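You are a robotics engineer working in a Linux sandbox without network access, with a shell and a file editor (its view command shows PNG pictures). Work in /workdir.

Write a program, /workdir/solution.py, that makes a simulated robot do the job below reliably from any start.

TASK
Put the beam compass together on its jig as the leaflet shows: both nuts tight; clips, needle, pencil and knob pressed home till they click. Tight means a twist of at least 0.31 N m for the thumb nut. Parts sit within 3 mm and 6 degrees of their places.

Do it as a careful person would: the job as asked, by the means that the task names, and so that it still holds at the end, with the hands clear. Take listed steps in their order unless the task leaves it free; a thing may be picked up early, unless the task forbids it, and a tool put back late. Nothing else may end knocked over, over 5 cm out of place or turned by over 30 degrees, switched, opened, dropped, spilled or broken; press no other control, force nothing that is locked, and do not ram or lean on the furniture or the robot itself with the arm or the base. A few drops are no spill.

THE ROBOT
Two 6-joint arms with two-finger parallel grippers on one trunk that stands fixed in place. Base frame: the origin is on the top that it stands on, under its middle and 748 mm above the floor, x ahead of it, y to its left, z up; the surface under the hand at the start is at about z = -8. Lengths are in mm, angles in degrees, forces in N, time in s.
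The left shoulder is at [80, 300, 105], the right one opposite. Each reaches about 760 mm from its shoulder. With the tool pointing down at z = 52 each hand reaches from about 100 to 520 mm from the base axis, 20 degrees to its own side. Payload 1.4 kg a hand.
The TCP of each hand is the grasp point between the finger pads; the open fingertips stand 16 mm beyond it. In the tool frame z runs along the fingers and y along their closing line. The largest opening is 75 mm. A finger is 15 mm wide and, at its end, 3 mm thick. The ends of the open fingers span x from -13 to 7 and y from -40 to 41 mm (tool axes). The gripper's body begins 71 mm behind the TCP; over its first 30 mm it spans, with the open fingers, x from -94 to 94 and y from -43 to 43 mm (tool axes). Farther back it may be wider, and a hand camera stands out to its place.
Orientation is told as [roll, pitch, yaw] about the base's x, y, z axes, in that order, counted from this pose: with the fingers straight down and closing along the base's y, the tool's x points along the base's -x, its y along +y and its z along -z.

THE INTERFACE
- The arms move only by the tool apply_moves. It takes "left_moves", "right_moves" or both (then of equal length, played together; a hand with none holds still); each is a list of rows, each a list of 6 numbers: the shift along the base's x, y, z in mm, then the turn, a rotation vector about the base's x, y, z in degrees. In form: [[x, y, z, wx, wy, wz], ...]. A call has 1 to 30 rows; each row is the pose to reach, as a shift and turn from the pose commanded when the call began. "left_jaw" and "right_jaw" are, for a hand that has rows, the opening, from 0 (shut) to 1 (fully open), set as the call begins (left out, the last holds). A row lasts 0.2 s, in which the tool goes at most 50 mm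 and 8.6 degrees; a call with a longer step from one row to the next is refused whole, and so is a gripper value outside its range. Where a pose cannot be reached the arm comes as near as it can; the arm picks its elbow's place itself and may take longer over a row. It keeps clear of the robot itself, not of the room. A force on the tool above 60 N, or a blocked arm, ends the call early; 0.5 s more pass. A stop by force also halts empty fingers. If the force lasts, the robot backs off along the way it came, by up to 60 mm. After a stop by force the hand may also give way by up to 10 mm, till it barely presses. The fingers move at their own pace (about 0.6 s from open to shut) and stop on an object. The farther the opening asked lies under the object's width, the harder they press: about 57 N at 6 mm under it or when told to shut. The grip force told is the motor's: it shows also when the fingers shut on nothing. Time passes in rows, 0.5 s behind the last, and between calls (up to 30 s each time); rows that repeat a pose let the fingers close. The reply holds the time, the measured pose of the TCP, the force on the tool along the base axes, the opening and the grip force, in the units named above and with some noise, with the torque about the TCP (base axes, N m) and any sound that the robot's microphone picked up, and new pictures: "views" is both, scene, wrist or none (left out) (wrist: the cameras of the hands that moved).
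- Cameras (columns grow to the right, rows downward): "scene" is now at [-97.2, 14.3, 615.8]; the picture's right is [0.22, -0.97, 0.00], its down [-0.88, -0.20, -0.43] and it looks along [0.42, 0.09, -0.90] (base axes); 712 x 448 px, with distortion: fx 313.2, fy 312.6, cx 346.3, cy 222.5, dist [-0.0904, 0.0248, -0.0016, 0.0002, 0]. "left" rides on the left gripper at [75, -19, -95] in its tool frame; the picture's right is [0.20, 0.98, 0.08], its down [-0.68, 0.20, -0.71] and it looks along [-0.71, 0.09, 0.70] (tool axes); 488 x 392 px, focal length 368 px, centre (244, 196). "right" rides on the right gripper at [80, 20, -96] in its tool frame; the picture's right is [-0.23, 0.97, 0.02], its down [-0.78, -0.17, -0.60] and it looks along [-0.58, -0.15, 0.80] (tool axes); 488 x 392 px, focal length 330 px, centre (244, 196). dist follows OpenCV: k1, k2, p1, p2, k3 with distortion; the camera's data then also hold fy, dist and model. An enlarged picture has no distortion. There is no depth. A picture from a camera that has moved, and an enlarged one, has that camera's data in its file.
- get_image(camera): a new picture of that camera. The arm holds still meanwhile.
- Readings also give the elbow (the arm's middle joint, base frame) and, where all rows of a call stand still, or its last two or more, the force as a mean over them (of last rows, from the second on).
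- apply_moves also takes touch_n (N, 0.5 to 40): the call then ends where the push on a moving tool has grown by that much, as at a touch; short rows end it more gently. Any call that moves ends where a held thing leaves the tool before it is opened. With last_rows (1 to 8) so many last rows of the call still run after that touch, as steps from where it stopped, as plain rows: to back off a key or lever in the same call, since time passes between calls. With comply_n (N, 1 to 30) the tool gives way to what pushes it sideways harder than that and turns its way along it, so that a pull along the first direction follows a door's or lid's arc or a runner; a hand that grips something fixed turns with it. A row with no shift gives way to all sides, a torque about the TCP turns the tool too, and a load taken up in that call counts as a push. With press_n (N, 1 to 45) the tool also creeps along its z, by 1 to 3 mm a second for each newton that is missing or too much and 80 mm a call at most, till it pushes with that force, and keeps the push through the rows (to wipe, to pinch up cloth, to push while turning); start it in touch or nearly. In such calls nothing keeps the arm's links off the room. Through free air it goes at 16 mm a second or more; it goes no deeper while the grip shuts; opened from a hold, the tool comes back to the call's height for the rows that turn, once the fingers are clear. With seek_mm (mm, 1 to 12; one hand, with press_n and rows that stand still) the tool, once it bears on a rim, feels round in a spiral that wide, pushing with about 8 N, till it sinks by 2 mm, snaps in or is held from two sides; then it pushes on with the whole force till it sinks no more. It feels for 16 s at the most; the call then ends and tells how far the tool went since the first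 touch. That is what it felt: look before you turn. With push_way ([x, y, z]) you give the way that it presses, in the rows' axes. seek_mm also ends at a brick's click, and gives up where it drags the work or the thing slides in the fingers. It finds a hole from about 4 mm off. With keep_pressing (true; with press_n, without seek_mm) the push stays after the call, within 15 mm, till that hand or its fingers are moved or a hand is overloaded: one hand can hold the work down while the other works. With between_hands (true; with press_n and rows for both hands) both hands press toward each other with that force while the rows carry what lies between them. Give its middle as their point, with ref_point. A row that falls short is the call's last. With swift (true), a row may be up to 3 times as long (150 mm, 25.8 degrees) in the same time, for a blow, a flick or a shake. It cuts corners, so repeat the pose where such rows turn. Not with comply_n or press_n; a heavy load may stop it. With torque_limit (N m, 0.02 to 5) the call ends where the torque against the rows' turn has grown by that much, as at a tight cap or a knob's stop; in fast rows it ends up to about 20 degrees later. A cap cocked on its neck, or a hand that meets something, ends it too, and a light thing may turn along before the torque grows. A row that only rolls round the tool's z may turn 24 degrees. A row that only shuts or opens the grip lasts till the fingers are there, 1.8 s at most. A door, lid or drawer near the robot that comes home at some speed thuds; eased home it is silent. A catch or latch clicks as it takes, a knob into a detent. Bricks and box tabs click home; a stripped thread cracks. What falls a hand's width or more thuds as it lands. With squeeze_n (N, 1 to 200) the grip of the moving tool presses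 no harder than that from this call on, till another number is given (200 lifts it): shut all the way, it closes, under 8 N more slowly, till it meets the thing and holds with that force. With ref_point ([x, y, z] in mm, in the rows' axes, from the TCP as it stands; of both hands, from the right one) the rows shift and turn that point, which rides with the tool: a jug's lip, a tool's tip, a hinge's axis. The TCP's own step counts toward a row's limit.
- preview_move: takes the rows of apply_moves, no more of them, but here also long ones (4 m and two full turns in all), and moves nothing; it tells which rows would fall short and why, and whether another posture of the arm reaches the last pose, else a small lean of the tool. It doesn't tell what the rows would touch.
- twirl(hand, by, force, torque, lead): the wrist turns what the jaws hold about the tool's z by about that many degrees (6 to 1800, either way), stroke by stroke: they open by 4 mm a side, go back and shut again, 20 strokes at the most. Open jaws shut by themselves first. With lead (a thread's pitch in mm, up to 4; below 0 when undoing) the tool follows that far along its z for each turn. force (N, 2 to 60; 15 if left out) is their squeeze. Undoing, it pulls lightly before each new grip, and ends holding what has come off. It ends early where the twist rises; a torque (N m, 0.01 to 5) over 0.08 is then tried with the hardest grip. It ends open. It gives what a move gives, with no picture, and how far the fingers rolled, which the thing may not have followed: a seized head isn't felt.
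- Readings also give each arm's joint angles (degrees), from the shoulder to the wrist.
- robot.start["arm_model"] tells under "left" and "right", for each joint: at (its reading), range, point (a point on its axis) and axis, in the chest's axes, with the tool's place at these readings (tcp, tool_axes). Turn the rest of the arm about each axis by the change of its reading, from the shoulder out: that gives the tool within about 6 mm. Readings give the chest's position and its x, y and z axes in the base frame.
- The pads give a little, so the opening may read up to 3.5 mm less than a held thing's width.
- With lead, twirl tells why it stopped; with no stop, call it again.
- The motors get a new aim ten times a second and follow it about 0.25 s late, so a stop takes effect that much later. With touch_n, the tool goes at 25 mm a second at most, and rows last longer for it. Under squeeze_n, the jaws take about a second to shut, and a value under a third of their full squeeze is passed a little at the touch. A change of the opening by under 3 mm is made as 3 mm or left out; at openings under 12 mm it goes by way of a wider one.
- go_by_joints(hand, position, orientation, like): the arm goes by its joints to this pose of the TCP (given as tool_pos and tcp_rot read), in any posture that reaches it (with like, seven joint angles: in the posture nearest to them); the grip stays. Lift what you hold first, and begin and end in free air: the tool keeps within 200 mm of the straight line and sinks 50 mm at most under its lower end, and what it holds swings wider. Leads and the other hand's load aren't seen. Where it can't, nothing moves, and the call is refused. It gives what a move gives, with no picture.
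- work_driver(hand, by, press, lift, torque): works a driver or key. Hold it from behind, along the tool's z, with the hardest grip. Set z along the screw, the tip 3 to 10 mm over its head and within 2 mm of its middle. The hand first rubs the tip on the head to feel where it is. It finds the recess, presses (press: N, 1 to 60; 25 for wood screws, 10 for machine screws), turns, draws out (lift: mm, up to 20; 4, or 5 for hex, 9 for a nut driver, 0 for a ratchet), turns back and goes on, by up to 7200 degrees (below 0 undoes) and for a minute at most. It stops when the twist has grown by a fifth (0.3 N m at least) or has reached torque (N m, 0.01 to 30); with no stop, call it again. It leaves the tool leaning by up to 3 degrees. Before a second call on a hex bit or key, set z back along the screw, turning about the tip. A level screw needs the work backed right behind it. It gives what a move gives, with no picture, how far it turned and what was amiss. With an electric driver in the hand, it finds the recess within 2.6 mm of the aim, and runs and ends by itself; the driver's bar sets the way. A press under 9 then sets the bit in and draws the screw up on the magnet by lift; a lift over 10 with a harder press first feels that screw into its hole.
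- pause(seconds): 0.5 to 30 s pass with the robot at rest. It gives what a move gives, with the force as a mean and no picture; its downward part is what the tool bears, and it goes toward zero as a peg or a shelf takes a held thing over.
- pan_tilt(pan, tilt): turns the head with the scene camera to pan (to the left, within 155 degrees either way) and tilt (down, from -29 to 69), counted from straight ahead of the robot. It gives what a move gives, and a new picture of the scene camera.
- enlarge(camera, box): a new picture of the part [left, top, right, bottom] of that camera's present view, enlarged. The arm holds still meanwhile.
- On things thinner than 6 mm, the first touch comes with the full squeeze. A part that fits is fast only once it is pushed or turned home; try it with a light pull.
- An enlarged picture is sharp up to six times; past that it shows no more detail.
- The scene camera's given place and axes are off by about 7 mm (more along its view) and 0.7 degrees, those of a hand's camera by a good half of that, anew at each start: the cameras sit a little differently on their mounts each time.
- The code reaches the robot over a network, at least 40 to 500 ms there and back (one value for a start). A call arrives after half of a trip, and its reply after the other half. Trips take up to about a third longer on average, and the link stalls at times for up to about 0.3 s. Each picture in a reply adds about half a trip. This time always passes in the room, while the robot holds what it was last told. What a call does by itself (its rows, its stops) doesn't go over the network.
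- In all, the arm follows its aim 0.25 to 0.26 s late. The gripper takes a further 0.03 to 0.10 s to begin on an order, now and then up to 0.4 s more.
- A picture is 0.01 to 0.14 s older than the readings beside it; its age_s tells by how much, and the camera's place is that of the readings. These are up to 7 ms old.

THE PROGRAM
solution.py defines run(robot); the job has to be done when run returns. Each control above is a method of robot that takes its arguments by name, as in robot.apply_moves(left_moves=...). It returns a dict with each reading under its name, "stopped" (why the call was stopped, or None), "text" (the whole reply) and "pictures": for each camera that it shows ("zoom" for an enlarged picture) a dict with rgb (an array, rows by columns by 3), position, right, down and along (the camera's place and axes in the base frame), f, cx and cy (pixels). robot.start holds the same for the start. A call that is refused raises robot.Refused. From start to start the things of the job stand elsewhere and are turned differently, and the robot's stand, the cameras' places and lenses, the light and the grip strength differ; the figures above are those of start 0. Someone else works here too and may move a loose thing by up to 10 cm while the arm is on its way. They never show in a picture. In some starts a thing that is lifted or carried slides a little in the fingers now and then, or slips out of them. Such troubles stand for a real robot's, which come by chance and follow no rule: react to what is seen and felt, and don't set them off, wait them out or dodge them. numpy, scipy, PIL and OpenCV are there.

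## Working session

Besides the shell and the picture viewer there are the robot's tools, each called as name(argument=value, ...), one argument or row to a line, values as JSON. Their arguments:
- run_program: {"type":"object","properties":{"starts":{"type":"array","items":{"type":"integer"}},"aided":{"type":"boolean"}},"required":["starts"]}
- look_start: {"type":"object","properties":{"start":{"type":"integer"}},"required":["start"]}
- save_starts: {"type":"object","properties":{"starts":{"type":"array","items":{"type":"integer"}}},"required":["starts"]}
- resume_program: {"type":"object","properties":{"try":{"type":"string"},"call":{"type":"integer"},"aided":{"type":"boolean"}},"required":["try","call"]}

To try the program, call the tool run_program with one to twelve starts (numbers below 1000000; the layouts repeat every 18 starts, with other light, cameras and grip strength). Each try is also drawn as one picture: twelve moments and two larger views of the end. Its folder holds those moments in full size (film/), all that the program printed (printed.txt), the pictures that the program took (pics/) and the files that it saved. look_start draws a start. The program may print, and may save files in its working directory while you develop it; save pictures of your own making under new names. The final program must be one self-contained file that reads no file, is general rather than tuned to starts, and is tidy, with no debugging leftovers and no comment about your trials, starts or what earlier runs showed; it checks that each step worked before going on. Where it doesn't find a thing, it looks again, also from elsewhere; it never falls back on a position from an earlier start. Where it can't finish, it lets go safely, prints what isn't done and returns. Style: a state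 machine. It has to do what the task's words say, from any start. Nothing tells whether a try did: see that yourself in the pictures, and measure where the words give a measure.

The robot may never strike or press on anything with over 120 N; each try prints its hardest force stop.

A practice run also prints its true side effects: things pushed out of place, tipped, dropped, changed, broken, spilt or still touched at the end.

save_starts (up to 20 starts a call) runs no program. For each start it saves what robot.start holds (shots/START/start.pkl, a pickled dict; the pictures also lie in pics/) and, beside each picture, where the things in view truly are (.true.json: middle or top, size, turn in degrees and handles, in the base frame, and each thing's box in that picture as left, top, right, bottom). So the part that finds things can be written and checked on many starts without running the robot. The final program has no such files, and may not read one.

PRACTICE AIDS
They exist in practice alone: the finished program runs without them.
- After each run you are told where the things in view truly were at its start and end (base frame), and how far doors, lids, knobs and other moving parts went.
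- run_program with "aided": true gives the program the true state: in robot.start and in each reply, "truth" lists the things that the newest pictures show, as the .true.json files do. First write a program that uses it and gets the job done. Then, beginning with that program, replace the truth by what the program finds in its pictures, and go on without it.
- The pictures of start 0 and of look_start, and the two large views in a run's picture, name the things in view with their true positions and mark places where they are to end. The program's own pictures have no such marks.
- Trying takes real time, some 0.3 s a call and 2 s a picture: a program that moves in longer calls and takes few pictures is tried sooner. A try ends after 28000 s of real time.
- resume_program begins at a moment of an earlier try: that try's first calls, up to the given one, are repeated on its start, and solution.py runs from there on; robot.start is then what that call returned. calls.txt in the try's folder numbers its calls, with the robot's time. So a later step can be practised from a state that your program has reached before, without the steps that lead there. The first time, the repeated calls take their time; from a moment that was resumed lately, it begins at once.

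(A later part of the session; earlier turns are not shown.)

run_program(
  starts=[12,13,14,15,16,17,9,11],
)

```text
start 12: the program ran to its end; ended at 1843 s after 1094 calls; force stops 0; side effects: none; picture: runs/035_start12/film.png
truly, at the start (base frame, mm): needle head middle [303.0, 306.0, 31.0], turned -148.0 degrees; pencil head middle [263.0, 405.0, 31.0], turned -67.0 degrees; compass beam middle [162.0, -87.0, 4.0], turned -84.0 degrees; pressure pad middle [223.0, 319.0, 16.0], turned -88.0 degrees; thumb nut middle [357.0, 418.0, 3.0], turned -115.0 degrees; end clip middle [359.0, -37.0, 3.0], turned -108.0 degrees; thumb nut middle [158.0, 327.0, 12.0], turned 177.0 degrees; end clip middle [391.0, -153.0, 12.0], turned -167.0 degrees; compass needle middle [212.0, -201.0, 59.0], turned 130.0 degrees; holder pencil middle [215.0, -142.0, 64.0], turned -163.0 degrees; wooden knob middle [377.0, -107.0, 16.0], turned 170.0 degrees; beam board middle [330.0, -170.0, 27.0], turned -82.0 degrees; head board middle [228.0, 355.0, 5.0], turned -88.0 degrees; white t-shirt middle [342.0, -483.0, 35.0], its own corners (two of the hem, then the upper outer ends) [[339.0, -421.0, 2.0], [346.0, -484.0, 2.0], [250.0, -527.0, 2.0], [417.0, -430.0, 2.0]], the middle of its top edge [343.0, -574.0, 4.0], 19% lying open; laundry tray middle [336.0, -482.0, 23.0], turned -87.0 degrees; compass leaflet middle [569.0, 89.0, 129.0], turned -87.0 degrees
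truly, at the end (base frame, mm): compass beam middle [266.0, 66.0, 77.0], turned -90.0 degrees; end clip middle [266.0, 170.0, 81.0], turned -91.0 degrees; end clip middle [393.0, -151.0, 12.0], turned -166.0 degrees; compass needle middle [159.0, -232.0, 2.0], turned -21.0 degrees; holder pencil middle [217.0, -141.0, 64.0], turned -163.0 degrees; wooden knob middle [378.0, -102.0, 16.0], turned 134.0 degrees; white t-shirt middle [342.0, -483.0, 35.0], its own corners (two of the hem, then the upper outer ends) [[339.0, -421.0, 2.0], [346.0, -484.0, 2.0], [250.0, -527.0, 2.0], [417.0, -430.0, 2.0]], the middle of its top edge [343.0, -574.0, 4.0], 19% lying open; laundry tray middle [336.0, -482.0, 23.0], turned -87.0 degrees; beam board middle [332.0, -167.0, 27.0], turned -82.0 degrees
truly, parts that move: light switch rocker turns from -7 (shut) to 7 (open) degrees: 7 at the start, 7 to 7 on the way, 7 at the end
TAKE: the nut 2 is not where it should be
TAKE: the left hand does not get into place
SCREW: the nut 2 is not where it should be
SCREW: the nut 2 is not where it should be
SCREW: the nut 2 is not where it should be
SCREW: the nut 2 is not where it should be
APPROACH: the clip 1 is not where it was
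PLAN: no hand can bring the clip 2 to its place
crashed

start 13: the program ran to its end; ended at 1873 s after 1204 calls; force stops 0; side effects: none; picture: runs/035_start13/film.png
truly, at the start (base frame, mm): needle head middle [272.0, 295.0, 20.0], turned -138.0 degrees; pencil head middle [448.0, 390.0, 29.0], turned 161.0 degrees; compass beam middle [299.0, -262.0, 18.0], turned 168.0 degrees; pressure pad middle [408.0, 360.0, 14.0], turned -94.0 degrees; pressure pad middle [403.0, 284.0, 14.0], turned -94.0 degrees; thumb nut middle [330.0, 409.0, 6.0], turned 160.0 degrees; end clip middle [276.0, -188.0, 9.0], turned -13.0 degrees; thumb nut middle [474.0, 159.0, 0.0], turned 108.0 degrees; end clip middle [415.0, -126.0, 0.0], turned -88.0 degrees; compass needle middle [204.0, -147.0, 59.0], turned 144.0 degrees; holder pencil middle [194.0, -196.0, 64.0], turned -102.0 degrees; wooden knob middle [183.0, -75.0, 4.0], turned -152.0 degrees; head board middle [411.0, 322.0, 2.0], turned -94.0 degrees; beam board middle [309.0, -215.0, 25.0], turned -102.0 degrees; white t-shirt middle [257.0, -486.0, 32.0], its own corners (two of the hem, then the upper outer ends) [[271.0, -426.0, -1.0], [260.0, -488.0, -1.0], [156.0, -503.0, -2.0], [344.0, -457.0, -2.0]], the middle of its top edge [233.0, -574.0, 0.0], 19% lying open; compass jig middle [332.0, 64.0, 37.0], turned -105.0 degrees
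truly, at the end (base frame, mm): needle head middle [348.0, 137.0, 75.0], turned -105.0 degrees; pencil head middle [311.0, -7.0, 75.0], turned -105.0 degrees; compass beam middle [342.0, 62.0, 79.0], turned -105.0 degrees; pressure pad middle [358.0, 133.0, 91.0], turned -105.0 degrees; thumb nut middle [356.0, 135.0, 102.0], turned 113.0 degrees; end clip middle [313.0, -45.0, 83.0], turned -106.0 degrees; thumb nut middle [319.0, -9.0, 102.0], turned 74.0 degrees; end clip middle [369.0, 169.0, 83.0], turned 75.0 degrees; compass needle middle [333.0, 141.0, 68.0], turned -161.0 degrees; holder pencil middle [295.0, -3.0, 73.0], turned -44.0 degrees; wooden knob middle [323.0, 143.0, 123.0], turned -132.0 degrees; white t-shirt middle [257.0, -486.0, 32.0], its own corners (two of the hem, then the upper outer ends) [[271.0, -426.0, -1.0], [260.0, -488.0, -1.0], [156.0, -503.0, -2.0], [344.0, -457.0, -2.0]], the middle of its top edge [233.0, -574.0, 0.0], 19% lying open; head board middle [411.0, 322.0, 2.0], turned -94.0 degrees; laundry tray middle [251.0, -484.0, 21.0], turned -103.0 degrees; beam board middle [308.0, -213.0, 25.0], turned -102.0 degrees
PRESS: the clip 2 is not where it should be
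Not done: nut 1, nut 2, clip 1, clip 2, knob

start 14: the program ran to its end; ended at 2512 s after 1475 calls; force stops 0; side effects: none; picture: runs/035_start14/film.png
truly, at the start (base frame, mm): needle head middle [344.0, 161.0, 22.0], turned 137.0 degrees; pencil head middle [356.0, 350.0, 31.0], turned 72.0 degrees; compass beam middle [264.0, -263.0, 20.0], turned 1.0 degrees; pressure pad middle [258.0, 320.0, 17.0], turned -77.0 degrees; pressure pad middle [276.0, 242.0, 17.0], turned -77.0 degrees; thumb nut middle [161.0, 281.0, 12.0], turned 173.0 degrees; end clip middle [142.0, -195.0, 12.0], turned 1.0 degrees; thumb nut middle [239.0, 213.0, 12.0], turned -113.0 degrees; end clip middle [319.0, -163.0, 12.0], turned 136.0 degrees; compass needle middle [150.0, -209.0, 58.0], turned 111.0 degrees; holder pencil middle [153.0, -177.0, 63.0], turned 50.0 degrees; wooden knob middle [134.0, -110.0, 8.0], turned -24.0 degrees; head board middle [273.0, 282.0, 5.0], turned -77.0 degrees; beam board middle [263.0, -219.0, 27.0], turned -89.0 degrees; white t-shirt middle [294.0, -536.0, 35.0], its own corners (two of the hem, then the upper outer ends) [[294.0, -474.0, 2.0], [298.0, -537.0, 2.0], [199.0, -574.0, 1.0], [372.0, -488.0, 2.0]], the middle of its top edge [289.0, -627.0, 4.0], 19% lying open; laundry tray middle [288.0, -535.0, 23.0], turned -91.0 degrees
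truly, at the end (base frame, mm): needle head middle [236.0, 96.0, 74.0], turned -91.0 degrees; pencil head middle [235.0, -43.0, 74.0], turned -92.0 degrees; compass beam middle [248.0, 27.0, 77.0], turned 90.0 degrees; pressure pad middle [248.0, -44.0, 88.0], turned 88.0 degrees; pressure pad middle [248.0, 96.0, 88.0], turned -92.0 degrees; thumb nut middle [248.0, -44.0, 98.0], turned 71.0 degrees; end clip middle [102.0, -224.0, 4.0], turned -177.0 degrees; thumb nut middle [249.0, 96.0, 98.0], turned -78.0 degrees; end clip middle [249.0, 131.0, 80.0], turned 89.0 degrees; compass needle middle [96.0, -158.0, 2.0], turned 4.0 degrees; holder pencil middle [128.0, -180.0, 63.0], turned 37.0 degrees; wooden knob middle [134.0, -110.0, 8.0], turned -24.0 degrees; compass jig middle [234.0, 26.0, 38.0], turned -90.0 degrees; beam board middle [241.0, -215.0, 27.0], turned -86.0 degrees; head board middle [271.0, 283.0, 5.0], turned -77.0 degrees; flag middle [336.0, 556.0, 15.0], its own corners [[307.0, 480.0, 1.0], [278.0, 577.0, -3.0], [283.0, 642.0, -3.0], [432.0, 521.0, -2.0]], 36% lying open
truly, parts that move: light switch rocker turns from -7 (shut) to 7 (open) degrees: 7 at the start, 7 to 7 on the way, 7 at the end
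TAKE: the left hand does not get into place
TAKE: the left hand does not get into place
PLAN: no hand can bring the clip 2 to its place
LOCATE: the clip 2 was not found
PLAN: no hand can bring the clip 2 to its place
PLAN: no hand can bring the clip 2 to its place
PLAN: no hand can bring the clip 2 to its place
PLAN: no hand can bring the clip 2 to its place
crashed

start 15: the program ran to its end; ended at 2338 s after 1725 calls; force stops 0; side effects: none; picture: runs/035_start15/film.png
truly, at the start (base frame, mm): needle head middle [402.0, 337.0, 37.0], turned -64.0 degrees; pencil head middle [225.0, 249.0, 37.0], turned -106.0 degrees; compass beam middle [325.0, -314.0, 25.0], turned 177.0 degrees; pressure pad middle [306.0, 319.0, 20.0], turned -87.0 degrees; pressure pad middle [310.0, 237.0, 20.0], turned -87.0 degrees; thumb nut middle [264.0, 318.0, 15.0], turned 160.0 degrees; end clip middle [261.0, -282.0, 16.0], turned -177.0 degrees; thumb nut middle [418.0, 143.0, 6.0], turned -129.0 degrees; end clip middle [362.0, -283.0, 16.0], turned -7.0 degrees; compass needle middle [205.0, -210.0, 69.0], turned -93.0 degrees; holder pencil middle [203.0, -262.0, 75.0], turned -166.0 degrees; wooden knob middle [284.0, -225.0, 21.0], turned -119.0 degrees; head board middle [314.0, 278.0, 7.0], turned -87.0 degrees; beam board middle [327.0, -264.0, 33.0], turned -93.0 degrees; flag middle [402.0, 539.0, 17.0], its own corners [[372.0, 465.0, 4.0], [344.0, 562.0, 0.0], [350.0, 627.0, 0.0], [497.0, 503.0, 1.0]], 36% lying open; white t-shirt middle [341.0, -552.0, 38.0], its own corners (two of the hem, then the upper outer ends) [[343.0, -489.0, 4.0], [345.0, -553.0, 4.0], [246.0, -588.0, 4.0], [420.0, -505.0, 4.0]], the middle of its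 top edge [335.0, -642.0, 6.0], 19% lying open
truly, at the end (base frame, mm): compass beam middle [309.0, 26.0, 90.0], turned -89.0 degrees; end clip middle [399.0, -195.0, 16.0], turned 160.0 degrees; thumb nut middle [307.0, 105.0, 114.0], turned 13.0 degrees; end clip middle [306.0, 145.0, 94.0], turned -89.0 degrees; compass needle middle [247.0, -165.0, 69.0], turned -89.0 degrees; wooden knob middle [332.0, -170.0, 21.0], turned -25.0 degrees; compass leaflet middle [619.0, -9.0, 132.0], turned -90.0 degrees; compass jig middle [293.0, 26.0, 45.0], turned -89.0 degrees; beam board middle [373.0, -210.0, 33.0], turned -89.0 degrees; head board middle [314.0, 278.0, 7.0], turned -87.0 degrees
truly, parts that move: light switch rocker turns from -7 (shut) to 7 (open) degrees: 7 at the start, 7 to 7 on the way, 7 at the end
TAKE: the right hand does not get into place
TAKE: the right hand does not get into place
TAKE: the clip 2 is not where it should be
LOCATE: the clip 2 was not found
LOCATE: the clip 2 was not found
LOCATE: the clip 2 was not found
APPROACH: the clip 2 is not where it was
LOCATE: the clip 2 was not found
crashed

start 16: the program ran to its end; ended at 2032 s after 1190 calls; force stops 0; side effects: beam nut is still touched; beam clip is still touched; picture: runs/035_start16/film.png
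truly, at the start (base frame, mm): needle head middle [179.0, 42.0, 28.0], turned 143.0 degrees; pencil head middle [354.0, 141.0, 28.0], turned 51.0 degrees; compass beam middle [402.0, -431.0, 16.0], turned -169.0 degrees; pressure pad middle [254.0, 155.0, 15.0], turned -78.0 degrees; pressure pad middle [270.0, 81.0, 15.0], turned -78.0 degrees; thumb nut middle [227.0, 204.0, -1.0], turned 51.0 degrees; end clip middle [455.0, -243.0, -1.0], turned 164.0 degrees; thumb nut middle [412.0, -20.0, -1.0], turned 62.0 degrees; end clip middle [450.0, -331.0, 8.0], turned 54.0 degrees; compass needle middle [274.0, -364.0, 56.0], turned -79.0 degrees; wooden knob middle [419.0, -389.0, 13.0], turned 86.0 degrees; beam board middle [393.0, -386.0, 24.0], turned -79.0 degrees; flag middle [328.0, 406.0, 11.0], its own corners [[311.0, 327.0, -3.0], [266.0, 418.0, -7.0], [262.0, 483.0, -7.0], [427.0, 387.0, -6.0]], 36% lying open; compass jig middle [308.0, -133.0, 35.0], turned -82.0 degrees; head board middle [268.0, 119.0, 2.0], turned -78.0 degrees; compass leaflet middle [611.0, -118.0, 125.0], turned -82.0 degrees
truly, at the end (base frame, mm): compass beam middle [322.0, -130.0, 75.0], turned 98.0 degrees; pressure pad middle [333.0, -202.0, 86.0], turned -83.0 degrees; thumb nut middle [333.0, -202.0, 97.0], turned -125.0 degrees; end clip middle [456.0, -235.0, 56.0], turned -122.0 degrees; thumb nut middle [312.0, -60.0, 97.0], turned -142.0 degrees; end clip middle [306.0, -24.0, 79.0], turned 98.0 degrees; compass needle middle [274.0, -364.0, 56.0], turned -79.0 degrees; holder pencil middle [283.0, -411.0, 61.0], turned -79.0 degrees; wooden knob middle [419.0, -388.0, 13.0], turned 72.0 degrees; beam board middle [393.0, -386.0, 24.0], turned -79.0 degrees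; compass jig middle [308.0, -133.0, 35.0], turned -82.0 degrees; compass leaflet middle [611.0, -118.0, 125.0], turned -82.0 degrees; head board middle [276.0, 119.0, 2.0], turned -78.0 degrees; white t-shirt middle [454.0, -679.0, 31.0], its own corners (two of the hem, then the upper outer ends) [[445.0, -618.0, -2.0], [458.0, -680.0, -2.0], [367.0, -732.0, -3.0], [524.0, -620.0, -3.0]], the middle of its top edge [464.0, -769.0, 0.0], 19% lying open; laundry tray middle [448.0, -679.0, 19.0], turned -82.0 degrees
truly, parts that move: light switch rocker turns from -7 (shut) to 7 (open) degrees: 7 at the start, 7 to 7 on the way, 7 at the end
INSERT: the pad 1 does not enter
INSERT: the pad 1 does not enter
APPROACH: the nut 1 is not where it was
TAKE: the clip 1 is not where it should be
SET_DOWN: the right hand does not get into place
SET_DOWN: the right hand does not get into place
TAKE: the clip 2 is not in the hand as it should be
CARRY: the clip 2 is not in the hand as it should be
crashed

start 17: the program ran to its end; ended at 1601 s after 1121 calls; force stops 0; side effects: beam board b is still touched; picture: runs/035_start17/film.png
truly, at the start (base frame, mm): needle head middle [465.0, 199.0, 27.0], turned -175.0 degrees; pencil head middle [302.0, 302.0, 18.0], turned 178.0 degrees; compass beam middle [409.0, -285.0, 8.0], turned -95.0 degrees; pressure pad middle [357.0, 244.0, 13.0], turned -86.0 degrees; pressure pad middle [362.0, 170.0, 13.0], turned -86.0 degrees; thumb nut middle [437.0, 276.0, 8.0], turned 19.0 degrees; end clip middle [300.0, -327.0, 7.0], turned 154.0 degrees; thumb nut middle [295.0, 182.0, 8.0], turned -44.0 degrees; end clip middle [302.0, -277.0, 7.0], turned 107.0 degrees; compass needle middle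 [251.0, -280.0, 56.0], turned -86.0 degrees; holder pencil middle [254.0, -329.0, 61.0], turned -86.0 degrees; wooden knob middle [197.0, -296.0, 3.0], turned -157.0 degrees; beam board middle [369.0, -317.0, 23.0], turned -86.0 degrees; head board middle [365.0, 207.0, 0.0], turned -86.0 degrees; flag middle [446.0, 467.0, 10.0], its own corners [[413.0, 394.0, -4.0], [389.0, 492.0, -8.0], [398.0, 557.0, -8.0], [540.0, 427.0, -7.0]], 36% lying open; compass jig middle [313.0, -56.0, 34.0], turned -94.0 degrees
truly, at the end (base frame, mm): compass beam middle [327.0, -56.0, 75.0], turned -94.0 degrees; pressure pad middle [332.0, 17.0, 86.0], turned -97.0 degrees; end clip middle [307.0, -344.0, 7.0], turned -123.0 degrees; end clip middle [335.0, 52.0, 79.0], turned -96.0 degrees; compass needle middle [261.0, -283.0, 56.0], turned -88.0 degrees; holder pencil middle [264.0, -330.0, 61.0], turned -89.0 degrees; wooden knob middle [197.0, -296.0, 3.0], turned -157.0 degrees; beam board middle [378.0, -321.0, 23.0], turned -87.0 degrees; laundry tray middle [333.0, -618.0, 21.0], turned -94.0 degrees; white t-shirt middle [339.0, -620.0, 30.0], its own corners (two of the hem, then the upper outer ends) [[343.0, -558.0, -3.0], [343.0, -621.0, -3.0], [243.0, -652.0, -4.0], [420.0, -577.0, -4.0]], the middle of its top edge [330.0, -710.0, -1.0], 19% lying open; compass jig middle [313.0, -56.0, 34.0], turned -94.0 degrees; head board middle [365.0, 207.0, 0.0], turned -86.0 degrees; compass leaflet middle [635.0, -49.0, 124.0], turned -93.0 degrees
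CARRY: the clip 1 is not in the hand as it should be
CARRY: the clip 1 is not in the hand as it should be
TAKE: the clip 1 is not where it should be
SET_DOWN: the clip 1 was set down too often
TAKE: the clip 2 is not in the hand as it should be
CARRY: the clip 2 is not in the hand as it should be
TAKE: the clip 2 is not in the hand as it should be
CARRY: the clip 2 is not in the hand as it should be
crashed

start 9: the program ran to its end; ended at 466 s after 340 calls; force stops 0; side effects: none; picture: runs/035_start9/film.png
truly, at the start (base frame, mm): needle head middle [479.0, 407.0, 21.0], turned -134.0 degrees; pencil head middle [511.0, 609.0, 30.0], turned 129.0 degrees; compass beam middle [313.0, 2.0, 19.0], turned 169.0 degrees; pressure pad middle [409.0, 629.0, 16.0], turned -103.0 degrees; pressure pad middle [393.0, 559.0, 16.0], turned -103.0 degrees; thumb nut middle [325.0, 631.0, 11.0], turned 23.0 degrees; end clip middle [323.0, 38.0, 10.0], turned 132.0 degrees; thumb nut middle [335.0, 520.0, 2.0], turned -40.0 degrees; end clip middle [396.0, 47.0, 10.0], turned 36.0 degrees; compass needle middle [236.0, 115.0, 58.0], turned -154.0 degrees; holder pencil middle [213.0, 65.0, 63.0], turned 43.0 degrees; wooden knob middle [412.0, 205.0, 7.0], turned -157.0 degrees; white t-shirt middle [294.0, -238.0, 34.0], its own corners (two of the hem, then the upper outer ends) [[307.0, -178.0, 1.0], [298.0, -240.0, 1.0], [194.0, -257.0, 1.0], [380.0, -207.0, 1.0]], the middle of its top edge [272.0, -326.0, 3.0], 19% lying open; laundry tray middle [289.0, -236.0, 25.0], turned -102.0 degrees; head board middle [407.0, 592.0, 4.0], turned -103.0 degrees; compass jig middle [344.0, 324.0, 37.0], turned -102.0 degrees
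truly, at the end (base frame, mm): needle head middle [361.0, 393.0, 74.0], turned -102.0 degrees; pencil head middle [587.0, 579.0, 7.0], turned 11.0 degrees; thumb nut middle [325.0, 631.0, 11.0], turned 23.0 degrees; thumb nut middle [335.0, 520.0, 2.0], turned -40.0 degrees; wooden knob middle [412.0, 205.0, 7.0], turned -157.0 degrees; head board middle [407.0, 592.0, 4.0], turned -103.0 degrees; compass leaflet middle [642.0, 241.0, 128.0], turned -97.0 degrees; compass jig middle [344.0, 324.0, 37.0], turned -102.0 degrees
TAKE: the pencil head is not where it should be
PLAN: no hand can bring the pencil head to its place
PLAN: no hand can bring the pencil head to its place
PLAN: no hand can bring the pencil head to its place
PLAN: no hand can bring the pencil head to its place
PLAN: no hand can bring the pencil head to its place
PLAN: no hand can bring the pencil head to its place
PLAN: no hand can bring the pencil head to its place
crashed

start 11: the program ran to its end; ended at 2480 s after 1449 calls; force stops 0; side effects: beam board a was pushed out of place; picture: runs/035_start11/film.png
truly, at the start (base frame, mm): needle head middle [405.0, 287.0, 37.0], turned -81.0 degrees; pencil head middle [362.0, 369.0, 37.0], turned -135.0 degrees; compass beam middle [292.0, -288.0, 26.0], turned 171.0 degrees; pressure pad middle [324.0, 338.0, 20.0], turned -88.0 degrees; pressure pad middle [326.0, 262.0, 20.0], turned -88.0 degrees; thumb nut middle [249.0, 319.0, 15.0], turned 144.0 degrees; end clip middle [365.0, -136.0, 7.0], turned -21.0 degrees; thumb nut middle [401.0, 106.0, 7.0], turned 110.0 degrees; end clip middle [172.0, -122.0, 10.0], turned 83.0 degrees; compass needle middle [184.0, -171.0, 70.0], turned -99.0 degrees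; holder pencil middle [176.0, -223.0, 75.0], turned -99.0 degrees; wooden knob middle [314.0, -178.0, 22.0], turned 21.0 degrees; head board middle [331.0, 300.0, 8.0], turned -88.0 degrees; beam board middle [300.0, -238.0, 34.0], turned -99.0 degrees; flag middle [441.0, 538.0, 18.0], its own corners [[403.0, 467.0, 4.0], [386.0, 567.0, 0.0], [400.0, 631.0, 0.0], [532.0, 492.0, 1.0]], 36% lying open; white t-shirt middle [261.0, -539.0, 38.0], its own corners (two of the hem, then the upper outer ends) [[269.0, -478.0, 5.0], [265.0, -541.0, 5.0], [162.0, -565.0, 4.0], [345.0, -502.0, 4.0]], the middle of its top edge [245.0, -629.0, 7.0], 19% lying open
truly, at the end (base frame, mm): needle head middle [286.0, 104.0, 88.0], turned -98.0 degrees; pencil head middle [264.0, -53.0, 88.0], turned -98.0 degrees; compass beam middle [289.0, 23.0, 90.0], turned -98.0 degrees; pressure pad middle [300.0, 102.0, 103.0], turned -99.0 degrees; thumb nut middle [278.0, -55.0, 115.0], turned -1.0 degrees; end clip middle [305.0, 141.0, 95.0], turned 82.0 degrees; thumb nut middle [300.0, 102.0, 114.0], turned -9.0 degrees; end clip middle [272.0, -94.0, 95.0], turned -98.0 degrees; compass needle middle [268.0, 107.0, 83.0], turned -22.0 degrees; holder pencil middle [246.0, -51.0, 89.0], turned -27.0 degrees; wooden knob middle [268.0, 107.0, 144.0], turned -73.0 degrees; white t-shirt middle [261.0, -539.0, 38.0], its own corners (two of the hem, then the upper outer ends) [[269.0, -478.0, 5.0], [265.0, -541.0, 5.0], [162.0, -565.0, 4.0], [345.0, -502.0, 4.0]], the middle of its top edge [245.0, -629.0, 7.0], 19% lying open; head board middle [413.0, 308.0, 8.0], turned -86.0 degrees; beam board middle [300.0, -237.0, 34.0], turned -99.0 degrees; laundry tray middle [255.0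, -537.0, 26.0], turned -98.0 degrees; flag middle [441.0, 538.0, 18.0], its own corners [[403.0, 467.0, 4.0], [386.0, 567.0, 0.0], [400.0, 631.0, 0.0], [532.0, 492.0, 1.0]], 36% lying open
TAKE: the clip 1 is not where it should be
PRESS: the clip 1 is not where it should be
TAKE: the left hand does not get into place
TAKE: the left hand does not get into place
The compass is assembled.
```

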